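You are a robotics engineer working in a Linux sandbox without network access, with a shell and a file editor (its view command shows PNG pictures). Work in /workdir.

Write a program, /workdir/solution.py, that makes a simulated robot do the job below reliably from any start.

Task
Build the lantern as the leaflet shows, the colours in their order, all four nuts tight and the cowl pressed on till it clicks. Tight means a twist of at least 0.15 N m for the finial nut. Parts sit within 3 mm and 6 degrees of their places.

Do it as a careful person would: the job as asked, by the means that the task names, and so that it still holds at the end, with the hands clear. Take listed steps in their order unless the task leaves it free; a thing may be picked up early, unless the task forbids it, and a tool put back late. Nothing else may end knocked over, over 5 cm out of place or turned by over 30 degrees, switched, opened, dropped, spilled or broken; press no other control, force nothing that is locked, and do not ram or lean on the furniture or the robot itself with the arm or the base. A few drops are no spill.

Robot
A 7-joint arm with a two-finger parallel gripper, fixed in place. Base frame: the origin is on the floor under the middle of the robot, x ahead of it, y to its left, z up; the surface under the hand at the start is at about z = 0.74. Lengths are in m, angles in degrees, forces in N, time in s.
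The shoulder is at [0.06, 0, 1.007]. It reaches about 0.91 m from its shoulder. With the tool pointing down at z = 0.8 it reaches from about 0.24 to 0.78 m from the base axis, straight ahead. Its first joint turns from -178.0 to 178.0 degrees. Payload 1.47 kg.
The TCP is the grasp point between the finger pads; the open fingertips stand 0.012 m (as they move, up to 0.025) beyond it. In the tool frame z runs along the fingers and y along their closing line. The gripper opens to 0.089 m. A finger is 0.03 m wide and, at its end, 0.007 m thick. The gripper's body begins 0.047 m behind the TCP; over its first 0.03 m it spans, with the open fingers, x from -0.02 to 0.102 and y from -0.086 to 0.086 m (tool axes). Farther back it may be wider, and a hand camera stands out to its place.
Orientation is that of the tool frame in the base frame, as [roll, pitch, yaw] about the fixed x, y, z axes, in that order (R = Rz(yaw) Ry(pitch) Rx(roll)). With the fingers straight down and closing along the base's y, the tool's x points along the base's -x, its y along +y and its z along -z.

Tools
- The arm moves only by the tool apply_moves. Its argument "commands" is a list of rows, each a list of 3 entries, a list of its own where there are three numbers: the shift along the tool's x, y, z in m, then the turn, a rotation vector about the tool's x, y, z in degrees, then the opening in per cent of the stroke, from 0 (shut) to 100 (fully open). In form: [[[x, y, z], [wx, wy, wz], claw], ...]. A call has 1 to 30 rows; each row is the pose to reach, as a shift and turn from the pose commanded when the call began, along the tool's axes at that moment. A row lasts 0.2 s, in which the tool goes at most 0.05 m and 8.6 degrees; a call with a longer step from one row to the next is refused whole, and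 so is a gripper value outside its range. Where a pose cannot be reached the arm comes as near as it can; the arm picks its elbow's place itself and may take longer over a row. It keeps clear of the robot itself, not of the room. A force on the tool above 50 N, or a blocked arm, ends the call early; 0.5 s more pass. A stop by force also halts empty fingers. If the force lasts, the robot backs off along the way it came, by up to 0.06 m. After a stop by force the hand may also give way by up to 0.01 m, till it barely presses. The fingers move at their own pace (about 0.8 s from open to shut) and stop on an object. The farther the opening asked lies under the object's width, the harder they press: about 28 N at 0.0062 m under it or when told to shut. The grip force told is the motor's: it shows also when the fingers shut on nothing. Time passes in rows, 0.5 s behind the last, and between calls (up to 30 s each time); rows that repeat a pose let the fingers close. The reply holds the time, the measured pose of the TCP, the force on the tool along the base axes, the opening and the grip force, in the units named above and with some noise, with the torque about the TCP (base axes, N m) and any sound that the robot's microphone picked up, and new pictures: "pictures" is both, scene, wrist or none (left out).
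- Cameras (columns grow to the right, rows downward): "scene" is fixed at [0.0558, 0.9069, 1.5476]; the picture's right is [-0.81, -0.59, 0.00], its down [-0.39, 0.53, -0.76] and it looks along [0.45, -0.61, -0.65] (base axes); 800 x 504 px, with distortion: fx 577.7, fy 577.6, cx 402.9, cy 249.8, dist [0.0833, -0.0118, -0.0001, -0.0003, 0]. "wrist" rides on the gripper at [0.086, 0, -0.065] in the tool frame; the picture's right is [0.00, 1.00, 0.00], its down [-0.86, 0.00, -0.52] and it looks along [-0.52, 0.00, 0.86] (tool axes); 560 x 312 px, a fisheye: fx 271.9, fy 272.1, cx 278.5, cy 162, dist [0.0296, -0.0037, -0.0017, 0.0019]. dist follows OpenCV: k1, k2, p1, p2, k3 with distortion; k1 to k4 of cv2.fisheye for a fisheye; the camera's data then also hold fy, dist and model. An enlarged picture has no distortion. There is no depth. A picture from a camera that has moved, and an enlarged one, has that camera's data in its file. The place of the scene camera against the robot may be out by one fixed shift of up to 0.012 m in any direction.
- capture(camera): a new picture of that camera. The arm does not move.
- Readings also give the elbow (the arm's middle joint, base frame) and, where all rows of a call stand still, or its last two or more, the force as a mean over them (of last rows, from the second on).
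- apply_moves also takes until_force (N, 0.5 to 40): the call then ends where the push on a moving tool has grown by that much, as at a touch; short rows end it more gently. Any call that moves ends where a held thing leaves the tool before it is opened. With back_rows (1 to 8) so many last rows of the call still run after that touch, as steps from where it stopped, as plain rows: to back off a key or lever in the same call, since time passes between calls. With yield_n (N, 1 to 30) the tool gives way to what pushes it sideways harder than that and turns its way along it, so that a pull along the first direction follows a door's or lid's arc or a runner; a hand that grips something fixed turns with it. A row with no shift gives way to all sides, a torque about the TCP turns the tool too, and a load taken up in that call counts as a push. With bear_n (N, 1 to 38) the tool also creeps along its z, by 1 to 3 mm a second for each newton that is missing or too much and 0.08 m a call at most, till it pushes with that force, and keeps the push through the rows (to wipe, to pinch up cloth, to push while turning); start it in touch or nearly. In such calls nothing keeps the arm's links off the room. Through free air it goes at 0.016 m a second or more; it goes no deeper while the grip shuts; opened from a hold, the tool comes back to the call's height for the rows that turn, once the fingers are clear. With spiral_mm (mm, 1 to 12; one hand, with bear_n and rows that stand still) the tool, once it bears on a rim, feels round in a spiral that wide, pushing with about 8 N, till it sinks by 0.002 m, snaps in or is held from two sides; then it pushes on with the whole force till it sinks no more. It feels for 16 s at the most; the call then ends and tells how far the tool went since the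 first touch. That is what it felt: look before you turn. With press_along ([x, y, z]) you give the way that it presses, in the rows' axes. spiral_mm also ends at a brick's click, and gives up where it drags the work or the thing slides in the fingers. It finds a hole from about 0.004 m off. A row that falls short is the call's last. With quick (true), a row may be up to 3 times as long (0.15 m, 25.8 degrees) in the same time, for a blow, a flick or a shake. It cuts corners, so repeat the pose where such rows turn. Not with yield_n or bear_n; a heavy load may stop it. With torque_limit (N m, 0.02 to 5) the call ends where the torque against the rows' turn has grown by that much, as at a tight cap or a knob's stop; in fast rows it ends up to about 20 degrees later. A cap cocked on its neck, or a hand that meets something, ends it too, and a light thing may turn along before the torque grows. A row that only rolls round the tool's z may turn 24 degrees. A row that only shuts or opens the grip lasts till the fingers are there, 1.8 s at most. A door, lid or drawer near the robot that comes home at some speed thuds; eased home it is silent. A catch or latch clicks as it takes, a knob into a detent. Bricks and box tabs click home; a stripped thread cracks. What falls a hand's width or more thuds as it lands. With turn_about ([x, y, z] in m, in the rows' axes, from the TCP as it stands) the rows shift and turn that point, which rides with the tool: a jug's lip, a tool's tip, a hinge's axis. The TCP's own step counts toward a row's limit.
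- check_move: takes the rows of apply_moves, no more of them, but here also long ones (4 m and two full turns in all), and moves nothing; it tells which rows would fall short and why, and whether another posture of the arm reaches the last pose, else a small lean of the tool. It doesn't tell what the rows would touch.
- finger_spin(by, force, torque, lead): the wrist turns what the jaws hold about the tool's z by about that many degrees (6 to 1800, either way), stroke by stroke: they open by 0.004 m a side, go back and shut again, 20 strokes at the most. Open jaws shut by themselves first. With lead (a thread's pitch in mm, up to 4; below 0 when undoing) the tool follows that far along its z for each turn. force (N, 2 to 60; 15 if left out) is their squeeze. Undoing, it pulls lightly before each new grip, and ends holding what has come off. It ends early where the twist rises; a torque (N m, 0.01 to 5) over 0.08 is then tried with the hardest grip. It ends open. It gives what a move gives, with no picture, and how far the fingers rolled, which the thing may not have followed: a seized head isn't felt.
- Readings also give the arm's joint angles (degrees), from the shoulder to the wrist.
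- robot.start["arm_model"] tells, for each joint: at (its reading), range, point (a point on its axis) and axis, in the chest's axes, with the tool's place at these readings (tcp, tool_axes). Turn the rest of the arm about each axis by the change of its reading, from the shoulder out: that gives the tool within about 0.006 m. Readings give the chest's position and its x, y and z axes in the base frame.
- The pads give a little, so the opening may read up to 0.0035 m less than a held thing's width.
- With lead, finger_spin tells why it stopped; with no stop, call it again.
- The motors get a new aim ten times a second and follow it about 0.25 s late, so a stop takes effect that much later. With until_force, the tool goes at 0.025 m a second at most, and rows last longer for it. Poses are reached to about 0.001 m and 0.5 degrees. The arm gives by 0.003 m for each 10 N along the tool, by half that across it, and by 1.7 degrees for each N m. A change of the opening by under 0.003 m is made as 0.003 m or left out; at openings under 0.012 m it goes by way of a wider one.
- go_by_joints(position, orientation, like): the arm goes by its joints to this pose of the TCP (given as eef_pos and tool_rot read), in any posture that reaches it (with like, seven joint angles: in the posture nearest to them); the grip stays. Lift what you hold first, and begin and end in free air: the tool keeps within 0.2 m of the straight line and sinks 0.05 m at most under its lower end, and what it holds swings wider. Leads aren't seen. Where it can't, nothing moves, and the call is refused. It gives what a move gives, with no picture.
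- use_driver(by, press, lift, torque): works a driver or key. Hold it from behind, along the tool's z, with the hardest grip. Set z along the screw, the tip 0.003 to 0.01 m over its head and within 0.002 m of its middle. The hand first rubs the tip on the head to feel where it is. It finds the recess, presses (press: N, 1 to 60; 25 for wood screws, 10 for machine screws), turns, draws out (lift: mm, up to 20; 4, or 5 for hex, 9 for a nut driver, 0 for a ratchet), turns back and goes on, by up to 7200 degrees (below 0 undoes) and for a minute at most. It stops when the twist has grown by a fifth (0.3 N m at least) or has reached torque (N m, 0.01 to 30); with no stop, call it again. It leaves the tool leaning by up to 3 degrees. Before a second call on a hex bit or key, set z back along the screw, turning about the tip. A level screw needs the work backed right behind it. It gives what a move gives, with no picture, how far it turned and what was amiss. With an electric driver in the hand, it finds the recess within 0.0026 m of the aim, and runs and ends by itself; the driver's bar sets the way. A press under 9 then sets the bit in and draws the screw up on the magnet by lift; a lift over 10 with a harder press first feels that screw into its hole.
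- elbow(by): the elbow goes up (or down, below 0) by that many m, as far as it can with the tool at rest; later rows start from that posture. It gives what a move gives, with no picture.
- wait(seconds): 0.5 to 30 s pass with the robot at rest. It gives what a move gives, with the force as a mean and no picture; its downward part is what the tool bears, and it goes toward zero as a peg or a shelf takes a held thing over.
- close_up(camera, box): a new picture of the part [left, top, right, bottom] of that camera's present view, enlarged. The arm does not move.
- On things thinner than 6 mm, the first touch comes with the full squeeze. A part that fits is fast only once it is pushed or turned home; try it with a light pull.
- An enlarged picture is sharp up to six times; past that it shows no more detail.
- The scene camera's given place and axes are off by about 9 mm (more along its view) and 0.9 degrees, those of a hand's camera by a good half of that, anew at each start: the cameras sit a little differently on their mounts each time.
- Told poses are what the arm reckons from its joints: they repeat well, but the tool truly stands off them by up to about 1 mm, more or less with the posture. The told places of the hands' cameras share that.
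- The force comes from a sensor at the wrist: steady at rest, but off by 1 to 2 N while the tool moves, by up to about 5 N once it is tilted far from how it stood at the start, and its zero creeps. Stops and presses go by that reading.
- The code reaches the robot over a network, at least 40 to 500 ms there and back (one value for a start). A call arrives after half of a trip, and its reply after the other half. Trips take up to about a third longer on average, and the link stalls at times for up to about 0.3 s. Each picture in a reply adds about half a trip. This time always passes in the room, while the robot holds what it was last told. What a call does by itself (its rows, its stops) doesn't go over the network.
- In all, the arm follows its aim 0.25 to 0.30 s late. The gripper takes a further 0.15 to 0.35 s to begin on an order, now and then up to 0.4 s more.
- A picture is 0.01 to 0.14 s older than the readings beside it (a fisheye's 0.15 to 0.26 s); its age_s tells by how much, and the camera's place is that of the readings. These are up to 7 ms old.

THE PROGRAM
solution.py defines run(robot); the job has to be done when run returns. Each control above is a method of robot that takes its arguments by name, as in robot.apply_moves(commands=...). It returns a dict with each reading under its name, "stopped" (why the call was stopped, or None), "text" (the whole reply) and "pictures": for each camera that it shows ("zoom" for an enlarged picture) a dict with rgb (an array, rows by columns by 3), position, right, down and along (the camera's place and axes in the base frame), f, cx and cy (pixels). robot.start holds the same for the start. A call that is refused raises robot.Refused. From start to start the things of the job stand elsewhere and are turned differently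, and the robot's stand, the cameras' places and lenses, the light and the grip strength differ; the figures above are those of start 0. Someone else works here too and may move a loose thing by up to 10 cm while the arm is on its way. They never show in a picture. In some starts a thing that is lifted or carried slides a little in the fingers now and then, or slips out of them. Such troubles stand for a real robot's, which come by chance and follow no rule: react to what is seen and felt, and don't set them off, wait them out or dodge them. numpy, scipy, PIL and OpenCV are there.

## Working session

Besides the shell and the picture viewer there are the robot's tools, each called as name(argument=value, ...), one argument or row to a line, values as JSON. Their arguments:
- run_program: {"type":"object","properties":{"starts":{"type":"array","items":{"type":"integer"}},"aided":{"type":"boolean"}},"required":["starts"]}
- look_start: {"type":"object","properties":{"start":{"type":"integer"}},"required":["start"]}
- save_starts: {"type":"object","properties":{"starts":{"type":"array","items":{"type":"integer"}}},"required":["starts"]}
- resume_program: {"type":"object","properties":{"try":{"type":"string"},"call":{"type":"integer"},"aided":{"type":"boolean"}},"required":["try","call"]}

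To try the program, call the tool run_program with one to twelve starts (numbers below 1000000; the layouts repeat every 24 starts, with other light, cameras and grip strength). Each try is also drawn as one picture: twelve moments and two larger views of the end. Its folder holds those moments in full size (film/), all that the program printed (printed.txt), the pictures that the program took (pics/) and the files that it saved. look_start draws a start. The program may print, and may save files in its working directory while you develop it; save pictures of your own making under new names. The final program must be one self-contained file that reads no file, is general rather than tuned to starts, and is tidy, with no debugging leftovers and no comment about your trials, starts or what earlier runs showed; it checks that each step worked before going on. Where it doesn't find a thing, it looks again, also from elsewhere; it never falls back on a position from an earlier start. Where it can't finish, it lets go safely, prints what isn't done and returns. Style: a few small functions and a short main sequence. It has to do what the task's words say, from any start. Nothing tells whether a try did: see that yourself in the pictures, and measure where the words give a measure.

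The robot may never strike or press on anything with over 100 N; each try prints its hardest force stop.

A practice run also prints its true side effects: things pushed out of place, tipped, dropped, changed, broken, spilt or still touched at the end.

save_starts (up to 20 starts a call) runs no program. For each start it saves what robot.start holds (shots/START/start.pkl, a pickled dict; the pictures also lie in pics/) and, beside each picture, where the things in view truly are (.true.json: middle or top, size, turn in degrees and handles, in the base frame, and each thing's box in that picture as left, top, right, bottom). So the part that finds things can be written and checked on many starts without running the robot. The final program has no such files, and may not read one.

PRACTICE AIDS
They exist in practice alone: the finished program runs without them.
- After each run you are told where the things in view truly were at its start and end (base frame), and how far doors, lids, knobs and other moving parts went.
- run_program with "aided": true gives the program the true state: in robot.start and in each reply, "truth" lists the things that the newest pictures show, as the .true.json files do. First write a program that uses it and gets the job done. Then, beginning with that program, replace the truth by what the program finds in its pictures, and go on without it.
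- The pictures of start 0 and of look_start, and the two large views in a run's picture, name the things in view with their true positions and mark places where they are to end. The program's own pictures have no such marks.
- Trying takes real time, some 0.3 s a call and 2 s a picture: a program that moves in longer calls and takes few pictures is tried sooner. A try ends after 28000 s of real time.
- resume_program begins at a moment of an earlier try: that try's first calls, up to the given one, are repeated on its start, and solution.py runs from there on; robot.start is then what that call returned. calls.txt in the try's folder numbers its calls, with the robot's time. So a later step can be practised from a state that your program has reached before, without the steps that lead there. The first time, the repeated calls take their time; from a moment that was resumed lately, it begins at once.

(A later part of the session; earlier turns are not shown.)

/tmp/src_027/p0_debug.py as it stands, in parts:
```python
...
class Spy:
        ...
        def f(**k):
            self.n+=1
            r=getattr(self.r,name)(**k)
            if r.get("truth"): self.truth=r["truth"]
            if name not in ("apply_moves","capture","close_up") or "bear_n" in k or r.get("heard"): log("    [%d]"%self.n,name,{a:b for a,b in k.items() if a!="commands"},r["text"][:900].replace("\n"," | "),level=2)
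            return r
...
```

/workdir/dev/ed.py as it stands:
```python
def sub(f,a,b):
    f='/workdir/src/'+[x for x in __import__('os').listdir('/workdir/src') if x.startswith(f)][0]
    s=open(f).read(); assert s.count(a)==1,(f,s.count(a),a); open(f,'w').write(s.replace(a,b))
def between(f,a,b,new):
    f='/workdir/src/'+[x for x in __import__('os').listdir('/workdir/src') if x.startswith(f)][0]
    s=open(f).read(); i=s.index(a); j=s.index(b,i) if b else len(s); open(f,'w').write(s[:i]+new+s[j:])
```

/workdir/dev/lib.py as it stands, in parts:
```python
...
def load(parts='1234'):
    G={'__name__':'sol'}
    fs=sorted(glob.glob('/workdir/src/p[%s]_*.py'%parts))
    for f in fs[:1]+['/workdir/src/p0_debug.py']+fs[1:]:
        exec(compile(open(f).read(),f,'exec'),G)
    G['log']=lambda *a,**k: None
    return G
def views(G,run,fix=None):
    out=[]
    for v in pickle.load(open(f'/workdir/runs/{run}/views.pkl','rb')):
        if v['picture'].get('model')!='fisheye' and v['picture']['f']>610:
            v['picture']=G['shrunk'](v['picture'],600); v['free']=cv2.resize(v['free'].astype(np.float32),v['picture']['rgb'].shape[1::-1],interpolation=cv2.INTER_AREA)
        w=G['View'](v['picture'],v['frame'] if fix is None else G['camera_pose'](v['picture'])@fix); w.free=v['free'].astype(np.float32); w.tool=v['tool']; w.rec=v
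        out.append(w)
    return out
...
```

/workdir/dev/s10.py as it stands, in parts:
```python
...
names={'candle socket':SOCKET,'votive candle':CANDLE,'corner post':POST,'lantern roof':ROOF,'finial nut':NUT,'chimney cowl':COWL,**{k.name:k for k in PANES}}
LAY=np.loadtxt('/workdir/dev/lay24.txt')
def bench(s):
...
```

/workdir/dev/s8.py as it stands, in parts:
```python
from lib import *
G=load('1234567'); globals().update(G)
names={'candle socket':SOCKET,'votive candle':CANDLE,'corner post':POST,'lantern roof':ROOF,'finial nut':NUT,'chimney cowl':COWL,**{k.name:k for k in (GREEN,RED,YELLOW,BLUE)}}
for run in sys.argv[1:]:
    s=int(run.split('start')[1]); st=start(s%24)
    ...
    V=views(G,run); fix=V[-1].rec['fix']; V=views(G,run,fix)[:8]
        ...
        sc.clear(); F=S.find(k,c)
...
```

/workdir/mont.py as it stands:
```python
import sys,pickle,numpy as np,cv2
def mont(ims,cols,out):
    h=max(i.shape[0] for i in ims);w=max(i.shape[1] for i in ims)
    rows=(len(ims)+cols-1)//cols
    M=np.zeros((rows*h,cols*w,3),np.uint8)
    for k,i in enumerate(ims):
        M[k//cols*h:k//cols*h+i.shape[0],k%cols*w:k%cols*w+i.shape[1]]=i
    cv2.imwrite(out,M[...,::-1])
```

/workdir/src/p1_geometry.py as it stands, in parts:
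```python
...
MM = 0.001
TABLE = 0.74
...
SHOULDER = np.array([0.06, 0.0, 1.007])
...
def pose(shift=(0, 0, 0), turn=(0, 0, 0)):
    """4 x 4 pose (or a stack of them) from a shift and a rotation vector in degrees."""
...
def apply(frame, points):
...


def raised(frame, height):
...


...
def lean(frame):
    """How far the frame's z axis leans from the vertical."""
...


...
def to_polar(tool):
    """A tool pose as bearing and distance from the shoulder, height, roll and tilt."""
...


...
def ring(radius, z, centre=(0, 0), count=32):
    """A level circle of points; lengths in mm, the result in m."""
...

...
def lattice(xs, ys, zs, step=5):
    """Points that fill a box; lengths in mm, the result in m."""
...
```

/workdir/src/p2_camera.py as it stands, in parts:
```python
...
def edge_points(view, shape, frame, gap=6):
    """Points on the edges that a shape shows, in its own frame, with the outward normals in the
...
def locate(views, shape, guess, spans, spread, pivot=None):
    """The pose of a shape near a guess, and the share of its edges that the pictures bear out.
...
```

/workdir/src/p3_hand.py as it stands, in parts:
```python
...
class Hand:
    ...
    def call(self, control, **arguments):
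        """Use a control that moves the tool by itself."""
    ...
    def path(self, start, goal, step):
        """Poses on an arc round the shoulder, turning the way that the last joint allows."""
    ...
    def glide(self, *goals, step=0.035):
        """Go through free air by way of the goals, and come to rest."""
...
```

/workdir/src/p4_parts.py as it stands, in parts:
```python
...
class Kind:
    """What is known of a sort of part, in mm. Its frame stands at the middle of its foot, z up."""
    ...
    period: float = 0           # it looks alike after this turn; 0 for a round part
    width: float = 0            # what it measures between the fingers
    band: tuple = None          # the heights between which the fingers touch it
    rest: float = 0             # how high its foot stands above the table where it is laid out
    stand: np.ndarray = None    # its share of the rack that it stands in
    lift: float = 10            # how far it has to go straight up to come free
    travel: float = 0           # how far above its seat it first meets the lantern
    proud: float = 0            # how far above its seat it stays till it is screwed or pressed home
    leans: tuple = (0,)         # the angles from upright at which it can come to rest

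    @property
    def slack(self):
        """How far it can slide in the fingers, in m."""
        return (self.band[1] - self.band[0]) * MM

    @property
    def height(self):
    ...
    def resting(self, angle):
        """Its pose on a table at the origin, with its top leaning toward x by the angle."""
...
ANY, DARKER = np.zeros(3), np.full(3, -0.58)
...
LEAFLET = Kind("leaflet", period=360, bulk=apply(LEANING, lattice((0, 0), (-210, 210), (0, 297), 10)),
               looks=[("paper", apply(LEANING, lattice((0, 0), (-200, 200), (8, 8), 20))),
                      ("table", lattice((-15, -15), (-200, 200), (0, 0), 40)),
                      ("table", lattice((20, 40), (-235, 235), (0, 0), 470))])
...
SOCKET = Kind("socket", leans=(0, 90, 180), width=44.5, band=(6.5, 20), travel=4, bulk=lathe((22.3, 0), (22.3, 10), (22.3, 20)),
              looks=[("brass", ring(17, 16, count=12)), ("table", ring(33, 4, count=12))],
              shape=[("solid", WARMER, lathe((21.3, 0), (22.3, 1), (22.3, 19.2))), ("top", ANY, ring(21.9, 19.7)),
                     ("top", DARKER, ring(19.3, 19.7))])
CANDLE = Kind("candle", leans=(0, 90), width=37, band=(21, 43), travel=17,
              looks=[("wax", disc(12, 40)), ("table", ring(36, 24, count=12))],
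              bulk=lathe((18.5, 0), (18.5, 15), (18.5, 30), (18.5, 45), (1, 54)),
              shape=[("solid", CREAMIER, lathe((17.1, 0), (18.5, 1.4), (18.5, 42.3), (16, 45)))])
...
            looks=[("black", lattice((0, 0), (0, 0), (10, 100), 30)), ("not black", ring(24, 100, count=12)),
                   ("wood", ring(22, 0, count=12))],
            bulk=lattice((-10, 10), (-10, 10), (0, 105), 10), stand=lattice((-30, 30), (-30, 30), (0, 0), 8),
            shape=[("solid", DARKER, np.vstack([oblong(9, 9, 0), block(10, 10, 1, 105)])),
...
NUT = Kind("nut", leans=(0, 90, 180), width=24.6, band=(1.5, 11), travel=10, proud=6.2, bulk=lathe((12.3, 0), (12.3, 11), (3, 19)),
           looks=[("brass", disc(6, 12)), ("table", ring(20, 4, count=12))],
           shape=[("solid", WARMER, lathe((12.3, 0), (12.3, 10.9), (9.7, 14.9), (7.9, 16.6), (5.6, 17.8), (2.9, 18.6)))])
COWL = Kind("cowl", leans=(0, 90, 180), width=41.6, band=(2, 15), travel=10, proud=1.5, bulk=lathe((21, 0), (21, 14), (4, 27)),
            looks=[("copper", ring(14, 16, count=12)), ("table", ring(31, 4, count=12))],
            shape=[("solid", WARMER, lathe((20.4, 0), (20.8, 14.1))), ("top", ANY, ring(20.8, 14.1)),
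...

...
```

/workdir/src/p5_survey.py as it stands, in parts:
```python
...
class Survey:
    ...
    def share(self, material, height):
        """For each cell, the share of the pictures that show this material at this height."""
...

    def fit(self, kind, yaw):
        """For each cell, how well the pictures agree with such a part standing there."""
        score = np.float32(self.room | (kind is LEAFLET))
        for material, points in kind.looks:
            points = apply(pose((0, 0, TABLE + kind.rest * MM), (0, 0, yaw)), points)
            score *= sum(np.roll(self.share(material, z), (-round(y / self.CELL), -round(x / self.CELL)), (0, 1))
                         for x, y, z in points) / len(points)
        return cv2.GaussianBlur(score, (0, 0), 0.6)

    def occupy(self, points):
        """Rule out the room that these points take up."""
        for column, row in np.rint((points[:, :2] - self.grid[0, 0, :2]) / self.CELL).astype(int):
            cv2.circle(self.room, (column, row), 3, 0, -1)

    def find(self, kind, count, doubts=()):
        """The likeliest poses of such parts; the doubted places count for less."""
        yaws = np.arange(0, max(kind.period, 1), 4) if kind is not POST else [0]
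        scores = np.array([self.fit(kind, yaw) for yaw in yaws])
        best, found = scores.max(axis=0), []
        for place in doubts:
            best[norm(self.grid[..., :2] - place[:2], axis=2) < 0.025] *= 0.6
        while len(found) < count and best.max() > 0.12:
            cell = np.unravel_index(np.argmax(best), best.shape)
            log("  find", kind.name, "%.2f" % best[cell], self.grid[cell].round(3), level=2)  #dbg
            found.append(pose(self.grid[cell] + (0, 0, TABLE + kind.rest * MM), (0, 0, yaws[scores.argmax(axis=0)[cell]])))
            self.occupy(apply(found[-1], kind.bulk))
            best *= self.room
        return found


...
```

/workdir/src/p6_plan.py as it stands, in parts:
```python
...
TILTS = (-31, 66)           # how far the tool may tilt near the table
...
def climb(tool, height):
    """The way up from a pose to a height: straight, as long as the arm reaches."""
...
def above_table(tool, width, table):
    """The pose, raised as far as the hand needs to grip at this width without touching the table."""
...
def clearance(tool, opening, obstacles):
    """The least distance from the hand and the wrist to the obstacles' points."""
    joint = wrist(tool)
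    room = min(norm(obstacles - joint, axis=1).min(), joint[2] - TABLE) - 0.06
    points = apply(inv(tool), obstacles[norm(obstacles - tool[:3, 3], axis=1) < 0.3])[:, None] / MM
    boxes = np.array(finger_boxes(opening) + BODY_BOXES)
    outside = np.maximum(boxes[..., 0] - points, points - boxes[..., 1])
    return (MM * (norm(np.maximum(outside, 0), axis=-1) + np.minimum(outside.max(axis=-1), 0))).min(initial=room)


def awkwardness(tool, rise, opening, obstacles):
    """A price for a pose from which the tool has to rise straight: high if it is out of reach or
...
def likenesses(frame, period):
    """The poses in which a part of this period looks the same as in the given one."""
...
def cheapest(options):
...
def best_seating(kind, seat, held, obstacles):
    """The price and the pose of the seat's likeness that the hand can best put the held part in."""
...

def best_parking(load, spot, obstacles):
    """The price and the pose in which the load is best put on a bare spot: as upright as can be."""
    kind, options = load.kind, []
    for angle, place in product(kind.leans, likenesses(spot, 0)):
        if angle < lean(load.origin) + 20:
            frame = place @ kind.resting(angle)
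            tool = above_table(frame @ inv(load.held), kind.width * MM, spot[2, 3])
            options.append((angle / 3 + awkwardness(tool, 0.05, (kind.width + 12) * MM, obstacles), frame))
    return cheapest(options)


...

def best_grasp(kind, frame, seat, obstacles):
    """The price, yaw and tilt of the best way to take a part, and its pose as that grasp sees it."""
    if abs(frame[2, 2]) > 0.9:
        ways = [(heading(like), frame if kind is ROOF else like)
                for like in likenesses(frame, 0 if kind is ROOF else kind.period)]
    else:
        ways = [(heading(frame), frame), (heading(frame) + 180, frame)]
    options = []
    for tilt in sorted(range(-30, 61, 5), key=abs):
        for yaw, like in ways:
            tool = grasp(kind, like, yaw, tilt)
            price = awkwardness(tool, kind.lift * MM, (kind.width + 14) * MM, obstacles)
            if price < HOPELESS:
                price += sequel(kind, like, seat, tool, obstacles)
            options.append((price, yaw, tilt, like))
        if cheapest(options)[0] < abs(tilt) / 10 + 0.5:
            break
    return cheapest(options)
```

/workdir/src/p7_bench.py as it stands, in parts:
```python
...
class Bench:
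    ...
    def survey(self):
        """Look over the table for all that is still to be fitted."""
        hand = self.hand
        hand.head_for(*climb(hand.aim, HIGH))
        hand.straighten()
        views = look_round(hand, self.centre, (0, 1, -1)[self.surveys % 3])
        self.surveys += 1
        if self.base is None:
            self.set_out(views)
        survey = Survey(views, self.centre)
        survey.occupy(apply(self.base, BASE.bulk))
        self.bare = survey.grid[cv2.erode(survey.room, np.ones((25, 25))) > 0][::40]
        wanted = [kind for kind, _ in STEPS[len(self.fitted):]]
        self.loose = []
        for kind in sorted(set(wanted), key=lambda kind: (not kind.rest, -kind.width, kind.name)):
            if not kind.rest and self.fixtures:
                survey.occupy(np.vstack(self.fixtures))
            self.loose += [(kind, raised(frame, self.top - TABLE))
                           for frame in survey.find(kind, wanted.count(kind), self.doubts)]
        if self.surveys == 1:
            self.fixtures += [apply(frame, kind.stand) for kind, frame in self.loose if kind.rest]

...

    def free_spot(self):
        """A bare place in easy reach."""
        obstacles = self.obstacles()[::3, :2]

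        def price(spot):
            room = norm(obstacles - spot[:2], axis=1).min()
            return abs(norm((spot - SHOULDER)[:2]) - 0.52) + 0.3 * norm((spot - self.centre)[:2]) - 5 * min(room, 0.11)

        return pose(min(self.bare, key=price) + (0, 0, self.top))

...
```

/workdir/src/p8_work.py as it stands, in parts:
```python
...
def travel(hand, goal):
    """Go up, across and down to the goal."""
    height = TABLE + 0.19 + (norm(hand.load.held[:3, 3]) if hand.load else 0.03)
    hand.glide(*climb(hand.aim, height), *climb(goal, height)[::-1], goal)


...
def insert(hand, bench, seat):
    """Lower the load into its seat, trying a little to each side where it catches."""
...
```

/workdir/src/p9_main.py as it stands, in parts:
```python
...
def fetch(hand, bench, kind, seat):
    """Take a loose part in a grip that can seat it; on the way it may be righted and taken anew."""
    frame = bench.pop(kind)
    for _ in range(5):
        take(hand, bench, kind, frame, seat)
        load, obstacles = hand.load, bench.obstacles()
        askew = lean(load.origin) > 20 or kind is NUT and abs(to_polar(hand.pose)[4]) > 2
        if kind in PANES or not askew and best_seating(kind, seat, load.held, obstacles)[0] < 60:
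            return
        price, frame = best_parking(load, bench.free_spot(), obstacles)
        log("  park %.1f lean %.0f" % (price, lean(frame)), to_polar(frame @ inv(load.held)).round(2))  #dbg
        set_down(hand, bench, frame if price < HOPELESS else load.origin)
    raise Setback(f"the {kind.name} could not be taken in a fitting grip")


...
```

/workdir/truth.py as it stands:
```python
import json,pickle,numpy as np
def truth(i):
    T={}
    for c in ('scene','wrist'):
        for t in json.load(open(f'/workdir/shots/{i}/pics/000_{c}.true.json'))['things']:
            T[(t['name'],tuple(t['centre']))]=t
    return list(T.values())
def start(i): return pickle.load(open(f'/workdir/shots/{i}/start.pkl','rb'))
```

```bash
cd /workdir && cut -c1-250 runs/032_start3/log1.txt; grep straighten runs/032_start3/log2.txt
```

```text
calibrated [-8.93  4.62  0.74  0.01  0.02 -0.02 -2.27  5.35  2.56  0.08 -0.37 -0.23] 0.72 [ 0.4998  0.1495  0.7407  0.0053  0.0192 -0.0169]
NUT side
  inspect0 #16 [36] [327.4  61.9 740.7] sup 0.74 t 56 err [-0.6 -0.1  1.2] tilt 0
  inspect89 #16 [36] [324.2  62.1 753. ] sup 0.41 t 56 err [5.7 0.6 4. ] tilt 0
  inspect180 #16 [36] [330.1  62.6 759.3] sup 0.41 t 56 err [2.1 0.6 0.8] tilt 0
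  park 7.105369526922003 [ 62.8065129    0.58721498   0.75484286 -77.8065129   64.99984182]
  set down [11.8  0.1  0.4  0.2  0.1  0. ] [-0.6, 0.5, -0.5] [58.6, 57.5, 33.8, 90.4, -89.4, 94.1, 144.4]
  inspect0 #17 [47] [330.5 516.8 740.7] sup 0.76 t 88 err [ 0.5 -0.2 -8.3] tilt 180
  inspect89 #17 [47] [344.9 514.  753.1] sup 0.17 t 88 err [14.9 -3.   4.1] tilt 180
  inspect180 #17 [47] [330.5 516.4 759.3] sup 0.68 t 88 err [ 0.5 -0.6 10.3] tilt 180
  TRUTH [('finial nut', [0.33, 0.517, 0.749], 180), ('finial nut', [0.47, -0.008, 0.749], 0), ('finial nut', [0.487, -0.2, 0.749], 0), ('finial nut', [0.385, -0.057, 0.749], 0)]
NUT flip
  inspect0 #18 [49] [385.  -57.3 740.7] sup 0.79 t 95 err [ 0.  -0.3  1.2] tilt 0
  inspect89 #18 [49] [382.3 -55.5 753. ] sup 0.41 t 95 err [ 6.  -2.5  4. ] tilt 0
  inspect180 #18 [49] [387.7 -57.8 759.3] sup 0.38 t 95 err [ 2.7 -0.8  0.8] tilt 0
  park 7.005354728468985 [-56.08830624   0.51649896   0.75423635  71.08830624  65.        ]
  set down [12.4 -0.3  1.1  0.  -0.   0.2] [-0.2, 0.7, -0.2] [45.2, -69.1, -118.9, 119.0, 12.3, 34.2, -115.7]
  inspect0 #19 [60] [ 369.1 -414.9  740.8] sup 0.38 t 123 err [  2.1   0.1 -12.2] tilt 90
  inspect89 #19 [60] [ 376.1 -412.9  753.1] sup 0.84 t 123 err [9.1 2.1 0.1] tilt 90
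  inspect180 #19 [60] [ 369.4 -414.4  759.3] sup 0.38 t 123 err [2.4 0.6 6.3] tilt 90
  TRUTH [('finial nut', [0.33, 0.517, 0.749], 180), ('finial nut', [0.47, -0.008, 0.749], 0), ('finial nut', [0.487, -0.2, 0.749], 0), ('finial nut', [0.367, -0.415, 0.753], 90)]
  price 2.952160390865934
  closed 0.0244
  park 7.000601045764608 [-55.75316571   0.51754497   0.76022279  70.75316571  65.        ]
  set down [-0.   0.2 -6.6  0.2  0.  -0.1] [-0.3, 0.7, -0.1] [-71.6, 39.7, -7.4, 113.1, 78.3, 73.1, -151.3]
  inspect0 #21 [72] [ 369.9 -421.3  740.9] sup 0.71 t 154 err [ 0.9 -0.3 -8.1] tilt 180
  inspect89 #21 [72] [ 376.  -418.8  753.1] sup 0.55 t 154 err [7.  2.2 4.1] tilt 180
  inspect180 #21 [72] [ 369.7 -420.8  759.2] sup 0.74 t 154 err [ 0.7  0.2 10.2] tilt 180
  TRUTH [('finial nut', [0.33, 0.517, 0.749], 180), ('finial nut', [0.47, -0.008, 0.749], 0), ('finial nut', [0.487, -0.2, 0.749], 0), ('finial nut', [0.369, -0.421, 0.749], 180)]
COWL flip
  inspect0 #22 [74] [ 430.6 -157.4  741. ] sup 0.55 t 158 err [-0.4 -0.4  1.5] tilt 0
  inspect89 #22 [74] [ 424.8 -157.   761.5] sup 0.11 t 158 err [ 7.3 -1.3  8.5] tilt 0
  inspect180 #22 [74] [ 434.2 -158.6  767.6] sup 0.44 t 158 err [ 3.2 -1.6  1.1] tilt 0
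  park 7.674093044566743 [27.68644743  0.64712337  0.76218317 77.31355257 65.1       ]
  set down [ 3.5  0.1  0.2 -0.  -0.  -0. ] [0.2, 0.4, -0.3] [-26.2, 79.6, 57.7, 78.0, 7.4, 54.1, -108.1]
  inspect0 #23 [85] [643.  309.8 740.8] sup 0.09 t 190 err [  9.   14.8 -12.2] tilt 180
  inspect89 #23 [85] [625.2 302.9 761.5] sup 0.10 t 190 err [-8.8  7.9  8.5] tilt 180
  inspect180 #23 [85] [628.7 316.9 767.6] sup 0.00 t 190 err [-5.3 21.9 14.6] tilt 180
SETBACK the cowl is not where it was seen
SOCKET flip
  inspect0 #24 [90] [676.7  92.5 741.1] sup 0.72 t 200 err [-0.3 -0.5  1.1] tilt 0
  inspect89 #24 [90] [669.2  90.7 763. ] sup 0.11 t 200 err [ 2.  -0.5 13. ] tilt 0
  inspect180 #24 [90] [676.9  92.5 760.5] sup 0.74 t 200 err [-0.1 -0.5  0.5] tilt 0
  park 14.180431746383686 [27.08075216  0.64562306  0.76250175 77.91924784 64.89952584]
  set down [16.   0.6 -0.7 -0.1 -0.1 -0. ] [0.2, 0.2, -0.3] [-6.3, 61.4, 23.1, 76.4, 49.0, 66.5, -127.3]
  inspect0 #25 [101] [631.6 303.5 740.7] sup 0.20 t 233 err [ 15.6 -53.5   0.7] tilt 0
  inspect89 #25 [101] [626.1 326.5 763. ] sup 0.00 t 233 err [ 12.7 -40.1  13. ] tilt 0
  inspect180 #25 [101] [632.1 304.3 760.5] sup 0.21 t 233 err [ 16.1 -52.7   0.5] tilt 0
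SETBACK the socket is not where it was seen
CANDLE side
  inspect0 #26 [105] [ 443.3 -318.3  740.6] sup 0.88 t 242 err [-0.7 -0.3  0.6] tilt 0
  inspect89 #26 [105] [ 411.2 -322.4  759.2] sup 0.09 t 242 err [-6.  -1.5 -7.8] tilt 0
  park 8.069425344323943 [-40.55081204   0.53026007   0.75827742 115.55081204  65.1       ]
  set down [ 7.9  0.2  0.7  0.1 -0.1 -0.2] [0.4, 0.6, -0.1] [-53.1, 68.1, -12.2, 59.3, 50.9, 109.0, -147.4]
  inspect0 #27 [117] [ 468.9 -316.3  740.7] sup 0.19 t 277 err [ -0.1   8.7 -17.3] tilt 90
  inspect89 #27 [117] [ 475.5 -298.7  759.1] sup 0.77 t 277 err [ 6.5 26.3  1.1] tilt 90
  TRUTH [('votive candle', [0.469, -0.325, 0.758], 90)]
POST side
  inspect0 #28 [119] [637.6 -18.2 765.7] sup 0.47 t 282 err [-0.4 -0.2  0.2] tilt 0 dyaw -2.1
  park 8.71579266950353 [24.92951031  0.64092549  0.74691002 80.07048969 65.1       ]
  set down [35.8 -0.5  0.4  0.1  0.1 -0. ] [0.7, 0.3, 0.7] [-22.2, 70.1, 45.5, 76.4, 24.0, 60.8, -116.5]
  inspect89 #29 [129] [621.2 380.9 750.8] sup 0.49 t 314 err [ -2.8  53.9 -24.2] tilt 72 dyaw 1.7
  TRUTH [('corner post', [0.624, 0.327, 0.775], 72), ('corner post', [0.629, -0.078, 0.818], 0), ('corner post', [0.621, -0.137, 0.818], 0), ('corner post', [0.612, -0.196, 0.818], 0)]
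  TRUTH []
  NOTE straighten [-8.0, 6.2, 37.1, 126.4, -9.4, 19.0, 6.9] 191.8
```

View /workdir/runs/032_start3/film.png

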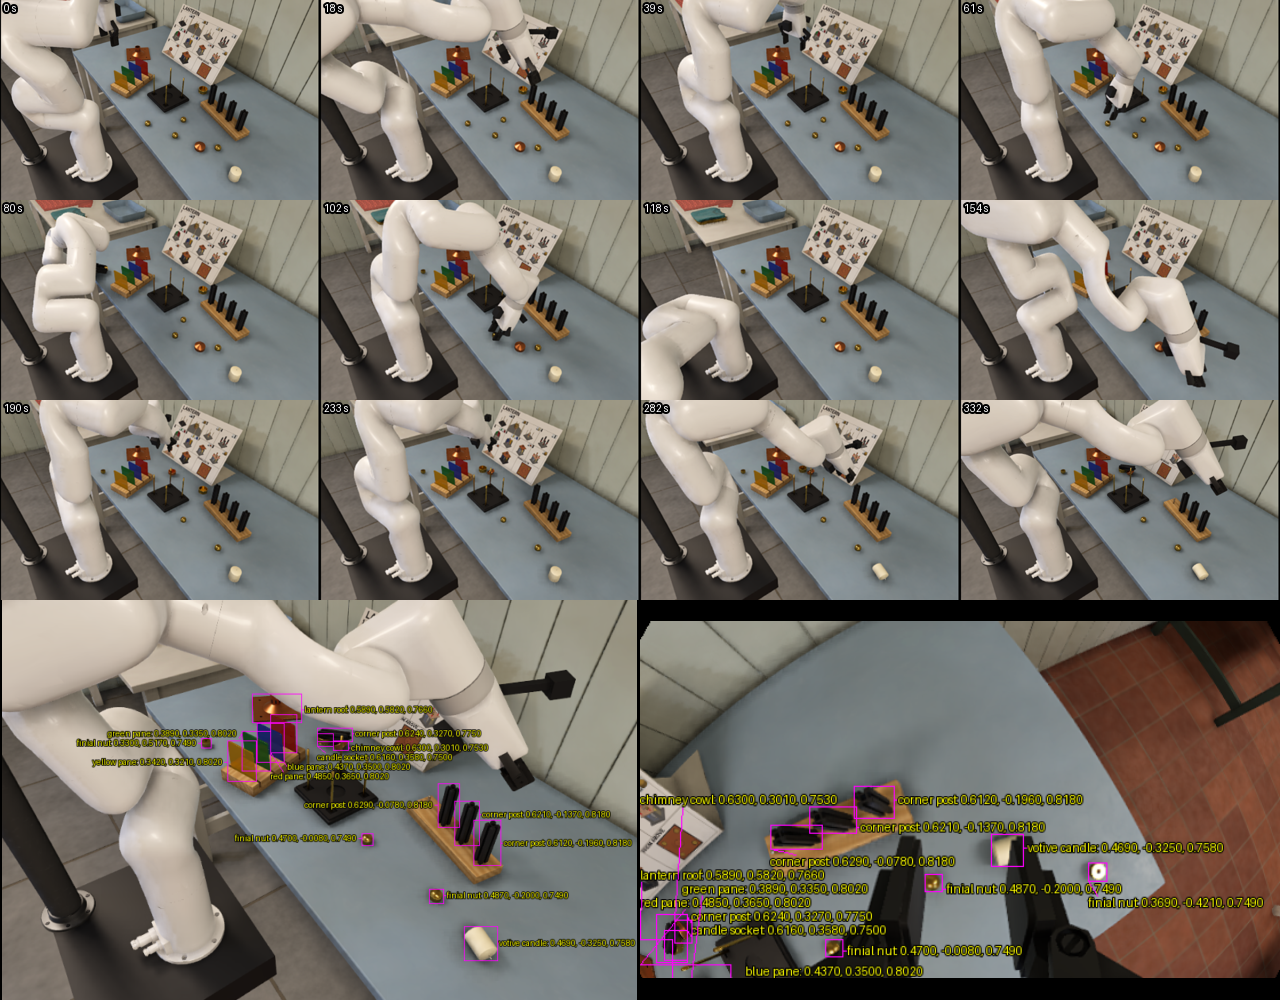

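```bash
cd /workdir && grep -n "find post" runs/032_start3/log2.txt; cat > dev/fk.py <<'E'
import numpy as np, pickle
from scipy.spatial.transform import Rotation as R
M=pickle.load(open('/workdir/shots/21/start.pkl','rb'))['arm_model']
def fk(q):
    P=np.array(M['point']+[M['tcp']],float); A=np.array(M['axis'],float)
    for i in range(7):
        r=R.from_rotvec(A[i]/np.linalg.norm(A[i])*(q[i]-M['at'][i]),degrees=True)
        P[i+1:]=r.apply(P[i+1:]-P[i])+P[i]; 
        if i<6: A[i+1:]=r.apply(A[i+1:])
    return P+(0,0,1.007),A
if __name__=='__main__':
    np.set_printoptions(suppress=True,precision=3)
    for q in ([58.6, 57.5, 33.8, 90.4, -89.4, 94.1, 144.4],[45.2, -69.1, -118.9, 119.0, 12.3, 34.2, -115.7],[-71.6, 39.7, -7.4, 113.1, 78.3, 73.1, -151.3],[-26.2, 79.6, 57.7, 78.0, 7.4, 54.1, -108.1],[-6.3, 61.4, 23.1, 76.4, 49.0, 66.5, -127.3],[-53.1, 68.1, -12.2, 59.3, 50.9, 109.0, -147.4],[-22.2, 70.1, 45.5, 76.4, 24.0, 60.8, -116.5]):
        P,A=fk(q); print('elbow',P[3],'wrist',P[5],'j5',A[4],'tcp',P[7])
E
python dev/fk.py; cd dev; python - <<'E'
from lib import *
G=load('1234567'); V=views(G,'032_start3')
ims=[cv2.resize((255*(V[i].rgb/255.)**0.7).astype(np.uint8),(330,330)) for i in (16,17,19,20,21,22,23,25,27,28,29,24)]
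cv2.imwrite('../v/m1.png',np.vstack([np.hstack(ims[i:i+4]) for i in (0,4,8)])[...,::-1])
E
```

```text
38:  find post 0.57 [ 0.609 -0.191  0.   ]
39:  find post 0.56 [ 0.625 -0.007  0.   ]
40:  find post 0.53 [ 0.621 -0.071  0.   ]
41:  find post 0.51 [ 0.621 -0.127  0.   ]
elbow [0.176 0.246 1.128] wrist [0.126 0.53  0.928] j5 [-0.245  0.666 -0.705] tcp [0.328 0.522 0.767]
elbow [-0.107 -0.233  1.088] wrist [ 0.127 -0.417  0.901] j5 [ 0.756 -0.325 -0.568] tcp [ 0.347 -0.43   0.767]
elbow [ 0.125 -0.218  1.199] wrist [ 0.154 -0.444  0.932] j5 [ 0.03  -0.465 -0.885] tcp [ 0.352 -0.428  0.767]
elbow [ 0.343 -0.09   1.032] wrist [0.619 0.075 0.891] j5 [ 0.633  0.61  -0.477] tcp [0.633 0.3   0.765]
elbow [ 0.341 -0.01   1.105] wrist [0.628 0.082 0.925] j5 [ 0.672  0.309 -0.672] tcp [0.634 0.295 0.779]
elbow [ 0.226 -0.239  1.069] wrist [ 0.373 -0.525  0.928] j5 [ 0.327 -0.739 -0.589] tcp [ 0.463 -0.345  0.766]
elbow [ 0.341 -0.074  1.072] wrist [0.631 0.05  0.918] j5 [ 0.681  0.471 -0.561] tcp [0.642 0.27  0.783]
```

View /workdir/v/m1.png

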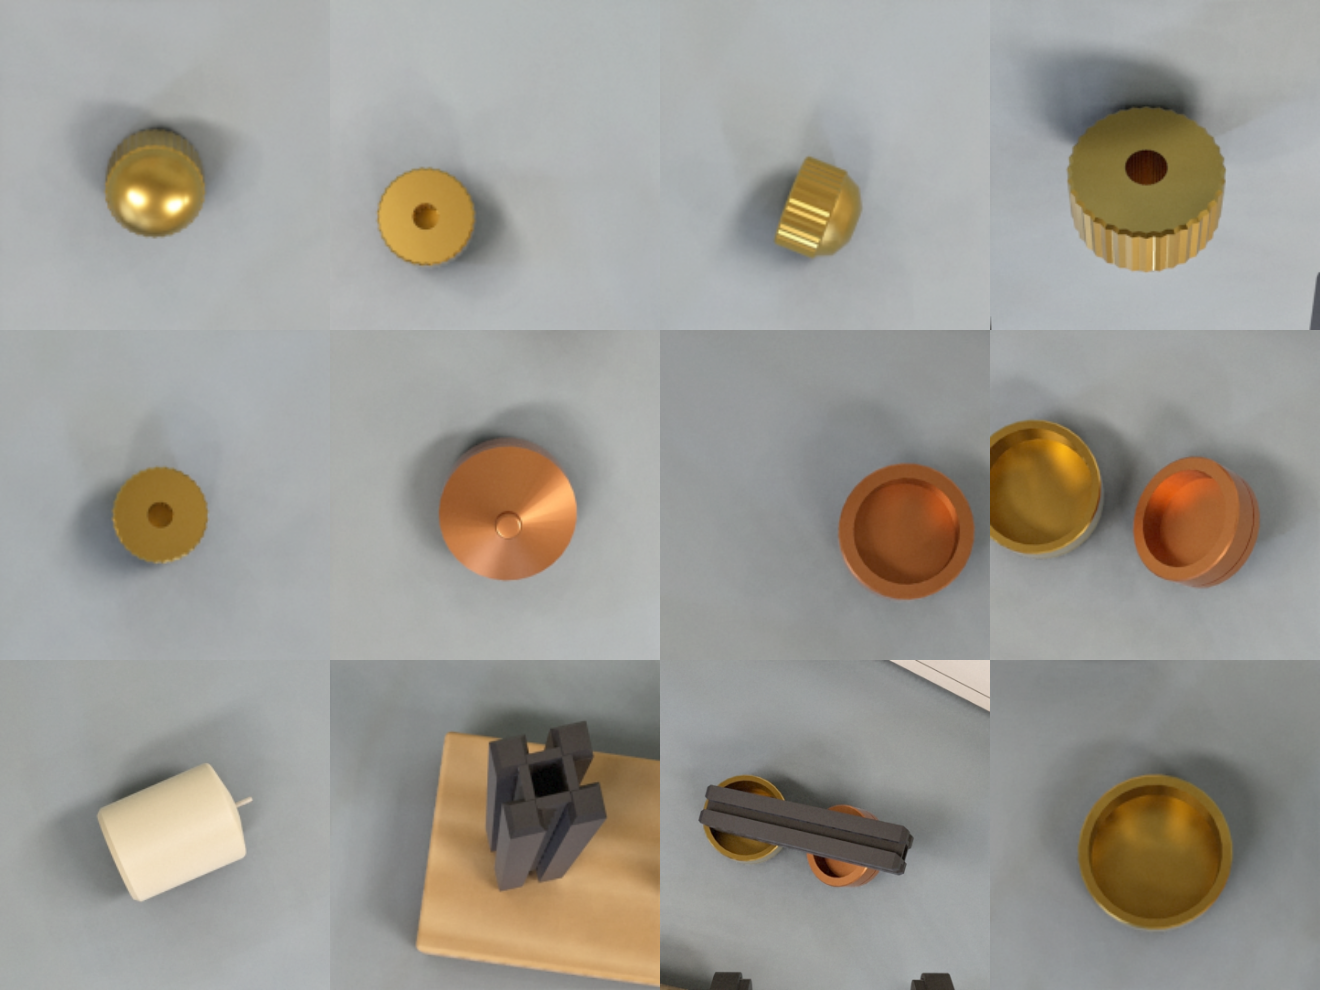

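```bash
cd /workdir && ls runs/032_start3/pics | tail -22 | tr '\n' ' '; cd dev; python - <<'E'
from lib import *
import glob
fs=sorted(glob.glob('/workdir/runs/032_start3/pics/*zoom.png'))
a=cv2.imread(fs[-1]); b=cv2.imread(fs[-2]); print(a.shape,b.shape)
g=lambda x:(255*(x/255.)**0.55).astype(np.uint8)
h,w=a.shape[:2]; a=a[int(.33*h):int(.7*h),int(.08*w):int(.8*w)]; a=cv2.resize(g(a),(1200,int(1200*a.shape[0]/a.shape[1])),interpolation=cv2.INTER_CUBIC)
h,w=b.shape[:2]; b=b[int(.12*h):int(.75*h),int(.3*w):int(.95*w)]; b=cv2.resize(g(b),(600,560),interpolation=cv2.INTER_CUBIC)
cv2.imwrite('../v/m1.png',np.vstack([a,np.hstack([b,b*0])]))
E
```

```text
145_zoom.json 145_zoom.png 148_zoom.json 148_zoom.png 159_zoom.json 159_zoom.png 162_wrist.json 162_wrist.png 164_wrist.json 164_wrist.png 166_wrist.json 166_wrist.png 168_wrist.json 168_wrist.png 170_wrist.json 170_wrist.png 172_wrist.json 172_wrist.png 174_wrist.json 174_wrist.png 176_wrist.json 176_wrist.png (560, 560, 3) (560, 560, 3)
```

View /workdir/v/m1.png

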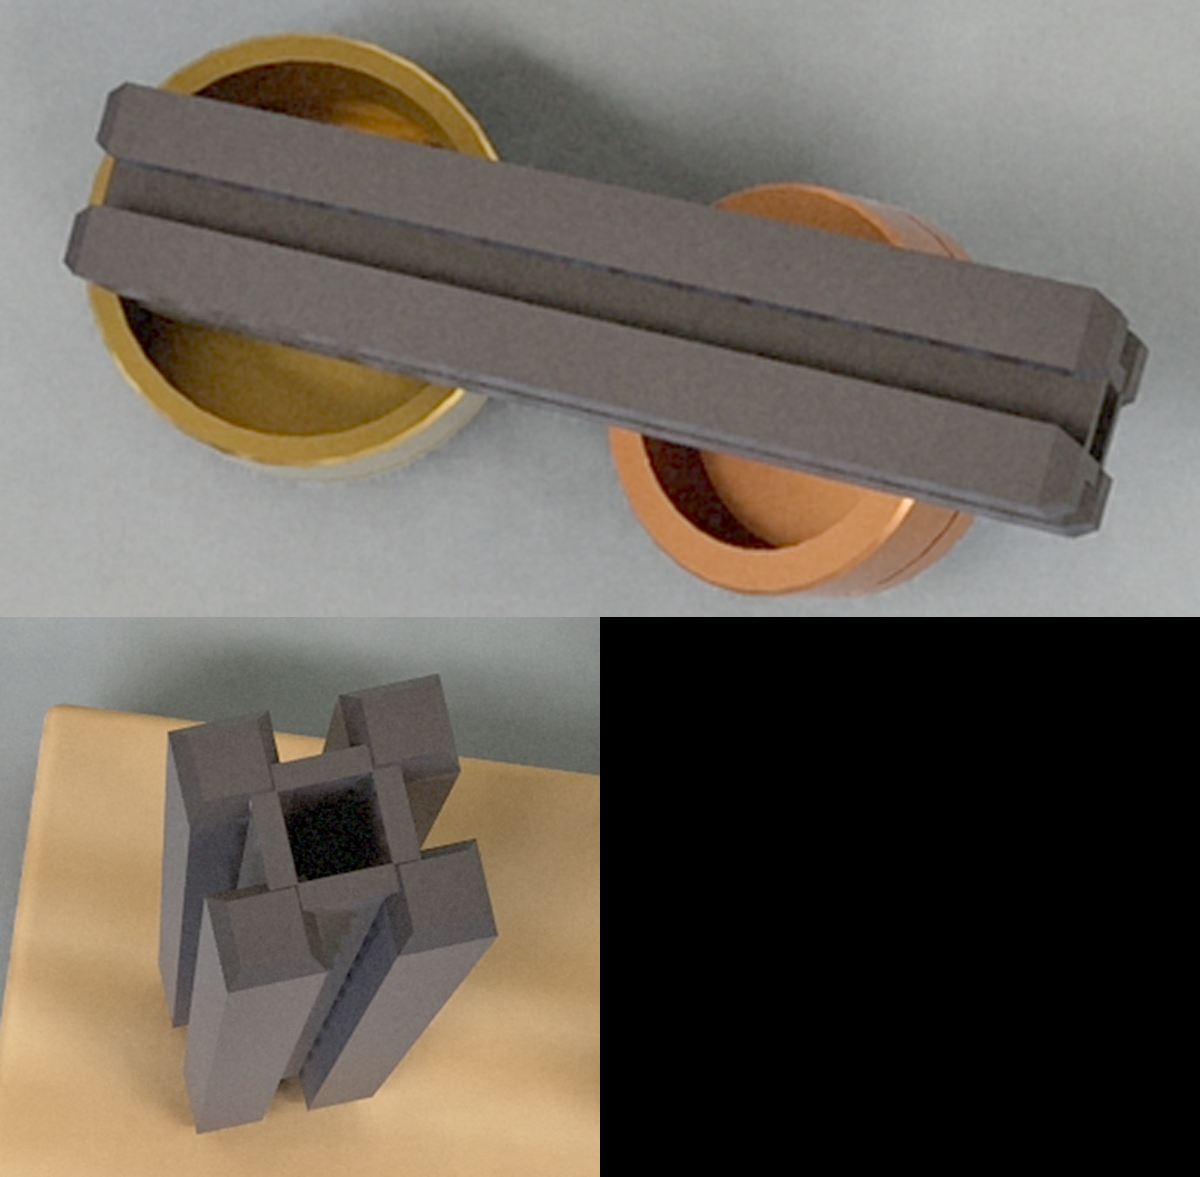

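```bash
cd /workdir && cat > /tmp/e.py <<'E'
import sys; sys.path.insert(0,'/workdir/dev')
from ed import *
sub('p6','''    room = min(norm(obstacles - joint, axis=1).min(), joint[2] - TABLE) - 0.06
''','''    room = min(norm(obstacles - joint, axis=1).min() - 0.095, joint[2] - TABLE - 0.055)
''')
between('p6','def best_parking','def best_grasp','''def best_parking(load, spots, obstacles):
    """The price and the pose in which the load is best put on one of the spots: as upright as can be."""
    kind, options = load.kind, []
    for rank, spot in enumerate(spots):
        for angle, place in product(kind.leans, likenesses(spot, 0)):
            if angle < lean(load.origin) + 20:
                frame = place @ kind.resting(angle)
                tool = above_table(frame @ inv(load.held), kind.width * MM, spot[2, 3])
                price = rank / 3 + angle / 3 + awkwardness(tool, 0.05, (kind.width + 12) * MM, obstacles)
                options.append((price, frame))
    return cheapest(options)


def sequel(kind, frame, seat, tool, obstacles):
    """A price for what has to follow a grasp: righting the part, taking it anew, or seating it."""
    tilt = to_polar(tool)[4]
    if lean(frame) > 20:
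        righting = (lean(frame) if lean(frame) < 135 else 90) * np.sign(-tool[:3, 1] @ frame[:3, 1])
        return 30 * (not TILTS[0] < tilt + righting < TILTS[1])
    if kind.period:
        return best_seating(kind, seat, inv(tool) @ frame, obstacles)[0]
    return 8 * (abs(tilt) > 2)


''')
between('p7','    def free_spot','    def pop','''    def free_spots(self):
        """Bare places in easy reach, the best first."""
        obstacles = self.obstacles()[::3, :2]

        def price(spot):
            room = norm(obstacles - spot[:2], axis=1).min()
            return abs(norm((spot - SHOULDER)[:2]) - 0.52) + 0.3 * norm((spot - self.centre)[:2]) - 5 * min(room, 0.11)

        return [pose(spot + (0, 0, self.top)) for spot in sorted(self.bare, key=price)[:10]]

''')
sub('p7','''        self.bare = survey.grid[cv2.erode(survey.room, np.ones((25, 25))) > 0][::40]''','''        self.bare = survey.grid[::9, ::9][cv2.erode(survey.room, np.ones((31, 31)))[::9, ::9] > 0]''')
sub('p9','bench.free_spot()','bench.free_spots()')
sub('p8','''    hand.glide(*climb(hand.aim, height), *climb(goal, height)[::-1], goal)
''','''    way_down = climb(goal, height)[::-1] + [goal]
    if to_polar(goal)[4] < 52:
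        hand.glide(*climb(hand.aim, height), *way_down)
    else:
        hand.glide(*climb(hand.aim, height), way_down[0])
        hand.call("elbow", by=0.3)
        hand.glide(*way_down)
''')
sub('p8','''    """Go up, across and down to the goal."""''','''    """Go up, across and down to the goal; where the hand has to lie flat, with the elbow raised."""''')
# survey guises
sub('p4','''    leans: tuple = (0,) ''','''    guises: tuple = ()          # (pose over the table, period, looks) for other ways in which it may be found
    leans: tuple = (0,) ''')
between('p4','POST = Kind(','            bulk=lattice((-10, 10)','''POST_LOOKS = [("black", lattice((0, 0), (0, 0), (10, 100), 30)), ("not black", ring(24, 100, count=12))]
POST = Kind("post", leans=(0, 90), period=90, width=20, band=(72, 105), rest=25, lift=45, travel=120,
            looks=POST_LOOKS + [("wood", ring(22, 0, count=12))],
            guises=[(pose(), 0, POST_LOOKS + [("table", ring(30, 0, count=12))]),
                    (pose((-0.0525, 0, 0.01), (0, 90, 0)), 180,
                     [("black", lattice((-4, -4), (0, 0), (6, 99), 16)), ("not black", lattice((-4, -4), (-24, 24), (5, 100), 48)),
                      ("not black", lattice((-4, -4), (0, 0), (-18, 123), 141))])],
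''')
between('p5','    def fit(self','    def occupy','''    def fit(self, looks, stance):
        """For each cell, how well the pictures agree with a part that stands or lies there in this way."""
        score = np.float32(self.room | (looks is LEAFLET.looks))
        for material, points in looks:
            score *= sum(np.roll(self.share(material, z), (-round(y / self.CELL), -round(x / self.CELL)), (0, 1))
                         for x, y, z in apply(stance, points)) / len(points)
        return cv2.GaussianBlur(score, (0, 0), 0.6)

''')
sub('p5','''        yaws = np.arange(0, max(kind.period, 1), 4) if kind is not POST else [0]
        scores = np.array([self.fit(kind, yaw) for yaw in yaws])
''','''        guises = [(pose((0, 0, kind.rest * MM)), kind.period * (kind is not POST), kind.looks), *kind.guises]
        ways = [(looks, pose((0, 0, TABLE), (0, 0, yaw)) @ stance)
                for stance, period, looks in guises for yaw in range(0, max(period, 1), 4)]
        scores = np.array([self.fit(*way) for way in ways])
''')
sub('p5','''pose(self.grid[cell] + (0, 0, TABLE + kind.rest * MM), (0, 0, yaws[scores.argmax(axis=0)[cell]])))''','''pose(self.grid[cell]) @ ways[scores.argmax(axis=0)[cell]][1])''')
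sub('p5','''self.grid[cell].round(3), level=2)''','''self.grid[cell].round(3), "lean %.0f" % lean(ways[scores.argmax(axis=0)[cell]][1]), level=2)''')
sub('p4','''(7.9, 16.6), (5.6, 17.8), (2.9, 18.6)))])''','''(7.9, 16.6), (5.6, 17.8), (2.9, 18.6))),
                  ("under", DARKER, ring(3.2, 0))])''')
sub('p4','''                   ("top", ANY, ring(3.2, 26.9, count=16))])''','''                   ("top", ANY, ring(3.2, 26.9, count=16)), ("under", ANY, ring(16.2, 0))])''')
E
python /tmp/e.py; cd dev; cat > s11.py <<'E'
# classification of rest poses on saved inspect views
from lib import *
G=load('12345678'); globals().update({k:v for k,v in G.items() if k!="__name__"})
K={k.name:k for k in (NUT,COWL,SOCKET,CANDLE)}
from collections import defaultdict
out=defaultdict(list)
for run in sys.argv[1:]:
    for v in views(G,run):
        fs=[f for f in v.rec['fits'] if f[0] in('inspect','inspect0') and f[1] in K]
        t=v.rec.get('truth')
        if not fs or not t: continue
        kind=K[fs[0][1]]
        if norm(fs[0][2][:2,3]-t['centre'][:2])>0.03: continue
        spot=pose((t['centre'][0]+0.004,t['centre'][1]-0.003,0.7405)); r=[]
        for a in kind.leans:
            g=spot@kind.resting(a); turn=180*(abs(g[2,2])<0.9)
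            seen,s=locate([v],kind.shape,g,(12,12,0,0,0,turn),(9,9,1,0,0,turn),spot)
            n=len(edge_points(v,kind.shape,seen)[0]); r.append((s,n))
        out[kind.name,t.get('tilt')].append((run,r))
for k,L in sorted(out.items()):
    print(k,len(L))
    sc=lambda r:[n*(s-0.4) for s,n in r]
    L.sort(key=lambda x:sc(x[1])[0]-max(sc(x[1])[1:]))
    for run,r in L[:5]: print('   ',run,' '.join('%.2f/%d=%.0f'%(s,n,n*(s-0.4)) for s,n in r))
E
time python s11.py $(cd ../runs; ls -d 026* 027* 032*); python s8.py 027_start20 026_start5 027_start15 | cut -c1-140
```

```text
('candle', 0) 21
    027_start30 0.88/42=20 0.23/62=-11
    027_start19 0.93/42=22 0.22/60=-11
    027_start37 0.93/44=23 0.24/62=-10
    027_start27 0.88/32=15 0.10/62=-19
    027_start17 0.92/38=20 0.16/62=-15
('candle', 90) 1
    032_start3 0.16/32=-8 0.79/62=24
('cowl', 0) 19
    027_start40 0.64/80=19 0.20/40=-8 0.44/64=2
    027_start19 0.55/82=12 0.15/88=-22 0.33/66=-4
    032_start3 0.57/82=14 0.10/72=-22 0.29/66=-7
    027_start23 0.69/80=23 0.17/42=-10 0.29/66=-7
    027_start27 0.72/82=26 0.17/88=-20 0.32/66=-5
('cowl', 180) 1
    032_start3 0.27/82=-11 0.17/40=-9 0.67/66=18
('nut', 0) 89
    026_start14 0.50/34=3 0.55/44=6 0.29/66=-7
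    027_start37 0.76/34=12 0.54/46=7 0.62/66=14
    026_start10 0.66/32=8 0.61/46=10 0.36/64=-3
    026_start5 0.72/32=10 0.65/46=12 0.47/64=4
    026_start12 0.62/34=7 0.59/46=9 0.36/66=-2
('nut', 90) 1
    032_start3 0.35/34=-2 0.41/46=1 0.41/64=0
('nut', 180) 4
    032_start3 0.79/34=13 0.59/46=9 0.89/66=33
    026_start33 0.74/34=11 0.43/46=2 0.83/66=29
    026_start33 0.76/34=12 0.56/45=7 0.85/66=30
    032_start3 0.74/34=11 0.52/46=6 0.64/66=16
('socket', 0) 23
    027_start23 0.54/100=14 0.15/46=-11 0.72/36=12
    026_start10 0.57/100=17 0.21/110=-21 0.78/36=14
    027_start22 0.54/100=14 0.20/46=-9 0.64/36=9
    027_start19 0.62/98=22 0.17/46=-10 0.76/34=12
    027_start17 0.67/100=27 0.20/46=-9 0.86/36=17
20 [0.64 0.07] [-0.12  0.07] base 0.79 [0.6 0.1] 0 | leaf 0.72 [0.84 0.43] -4 | post 0.53 0.48 0.45 0.45 | blue 0.53 | gree 0.57 | red  0.45
5 [0.5  0.36] [-0.06  0.03] base 0.81 [0.55 0.3 ] 0 | leaf 0.69 [0.75 0.51] -19 | post 0.62 0.60 0.58 0.56 | blue 0.57 | gree 0.49 | red  0.
15 [0.59 0.2 ] [-0.06  0.02] base 0.83 [0.55 0.2 ] 0 | leaf 0.48 [0.77 0.49] 8 | post 0.63 0.56 0.54 0.52 | blue 0.49 | gree 0.52 | red  0.4
real	0m30.597s
user	0m29.077s
sys	0m1.396s
```

```bash
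cd /workdir/dev; cat > s11.py <<'E'
# classification of rest poses on saved inspect + near views
from lib import *
G=load('12345678'); globals().update({k:v for k,v in G.items() if k!="__name__"})
K={k.name:k for k in (NUT,COWL,SOCKET,CANDLE)}
from collections import defaultdict
out=defaultdict(list)
def classify(kind,vs,spot):
    r=[]
    for a in kind.leans:
        best=(-1,0,0)
        for like in likenesses(spot,45 if 20<a<160 else 360):
            g=like@kind.resting(a); turn=22*(20<a<160)
            seen,s1=locate(vs[:1],kind.shape,g,(12,12,0,0,0,turn),(9,9,1,0,0,turn),spot)
            if s1>best[0]: best=(s1,seen)
        s1,seen=best; sp=kind.spot(seen,0.74)
        seen2,s2=locate(vs,kind.shape,seen,(0,)*6,(2,2,0.7,0,0,turn/3),sp)
        _,s3=locate(vs[1:],kind.shape,seen,(0,)*6,(2,2,0.7,0,0,turn/3),sp)
        r.append((s1,s2,s3))
    return r
for run in sys.argv[1:]:
    V=views(G,run)
    for v,w in zip(V,V[1:]):
        fs=[f for f in v.rec['fits'] if f[0] in('inspect','inspect0') and f[1] in K]
        t=v.rec.get('truth')
        if not fs or not t or w.picture.get('model')=='fisheye' or any(f[0].startswith('inspect') for f in w.rec['fits']): continue
        if w.rec.get('truth') and norm(np.subtract(w.rec['truth']['centre'],t['centre']))>0.002: continue
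        kind=K[fs[0][1]]
        if norm(fs[0][2][:2,3]-t['centre'][:2])>0.03: continue
        spot=pose((t['centre'][0]+0.004,t['centre'][1]-0.003,0.7405))
        out[kind.name,t.get('tilt')].append((run,classify(kind,[v,w],spot)))
for k,L in sorted(out.items()):
    print(k,len(L))
    L.sort(key=lambda x:x[1][0][1]-max(y[1] for y in x[1][1:]))
    for run,r in L[:6 if k[0]=='nut' else 3]: print('   ',run,' | '.join('%.2f %.2f %.2f'%x for x in r))
E
time python s11.py $(cd ../runs; ls -d 026* 027* 032*)
```

```text
('candle', 0) 19
    026_start12 0.91 0.66 0.78 | 0.16 0.09 0.06
    026_start10 0.97 0.66 0.80 | 0.12 0.04 0.02
    026_start14 0.93 0.88 0.78 | 0.19 0.24 0.21
('cowl', 0) 16
    027_start40 0.64 0.69 0.83 | 0.20 0.08 0.07 | 0.44 0.28 0.22
    026_start12 0.78 0.65 0.82 | 0.17 0.05 0.04 | 0.23 0.23 0.17
    026_start7 0.68 0.62 0.80 | 0.17 0.06 0.03 | 0.26 0.20 0.20
('nut', 0) 87
    026_start12 0.62 0.47 0.81 | 0.57 0.43 0.33 | 0.36 0.23 0.20
    026_start11 0.74 0.54 0.88 | 0.59 0.44 0.41 | 0.27 0.22 0.18
    026_start10 0.82 0.50 0.88 | 0.70 0.39 0.21 | 0.48 0.25 0.20
    027_start25 0.82 0.62 0.59 | 0.63 0.44 0.40 | 0.33 0.21 0.26
    026_start12 1.00 0.47 0.60 | 0.57 0.22 0.08 | 0.69 0.29 0.14
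    026_start12 0.97 0.41 0.55 | 0.61 0.22 0.17 | 0.45 0.18 0.11
('nut', 90) 1
    032_start3 0.35 0.27 0.15 | 0.87 0.76 0.68 | 0.41 0.23 0.11
('nut', 180) 2
    026_start33 0.74 0.38 0.24 | 0.58 0.36 0.23 | 0.83 0.73 0.57
    026_start33 0.76 0.42 0.17 | 0.61 0.32 0.27 | 0.85 0.75 0.53
('socket', 0) 20
    027_start23 0.54 0.49 0.46 | 0.37 0.13 0.06 | 0.72 0.72 0.72
    027_start17 0.67 0.55 0.56 | 0.24 0.09 0.07 | 0.86 0.77 0.78
    027_start37 0.72 0.48 0.48 | 0.20 0.11 0.11 | 0.62 0.69 0.71
real	1m12.671s
user	1m11.988s
sys	0m0.682s
```

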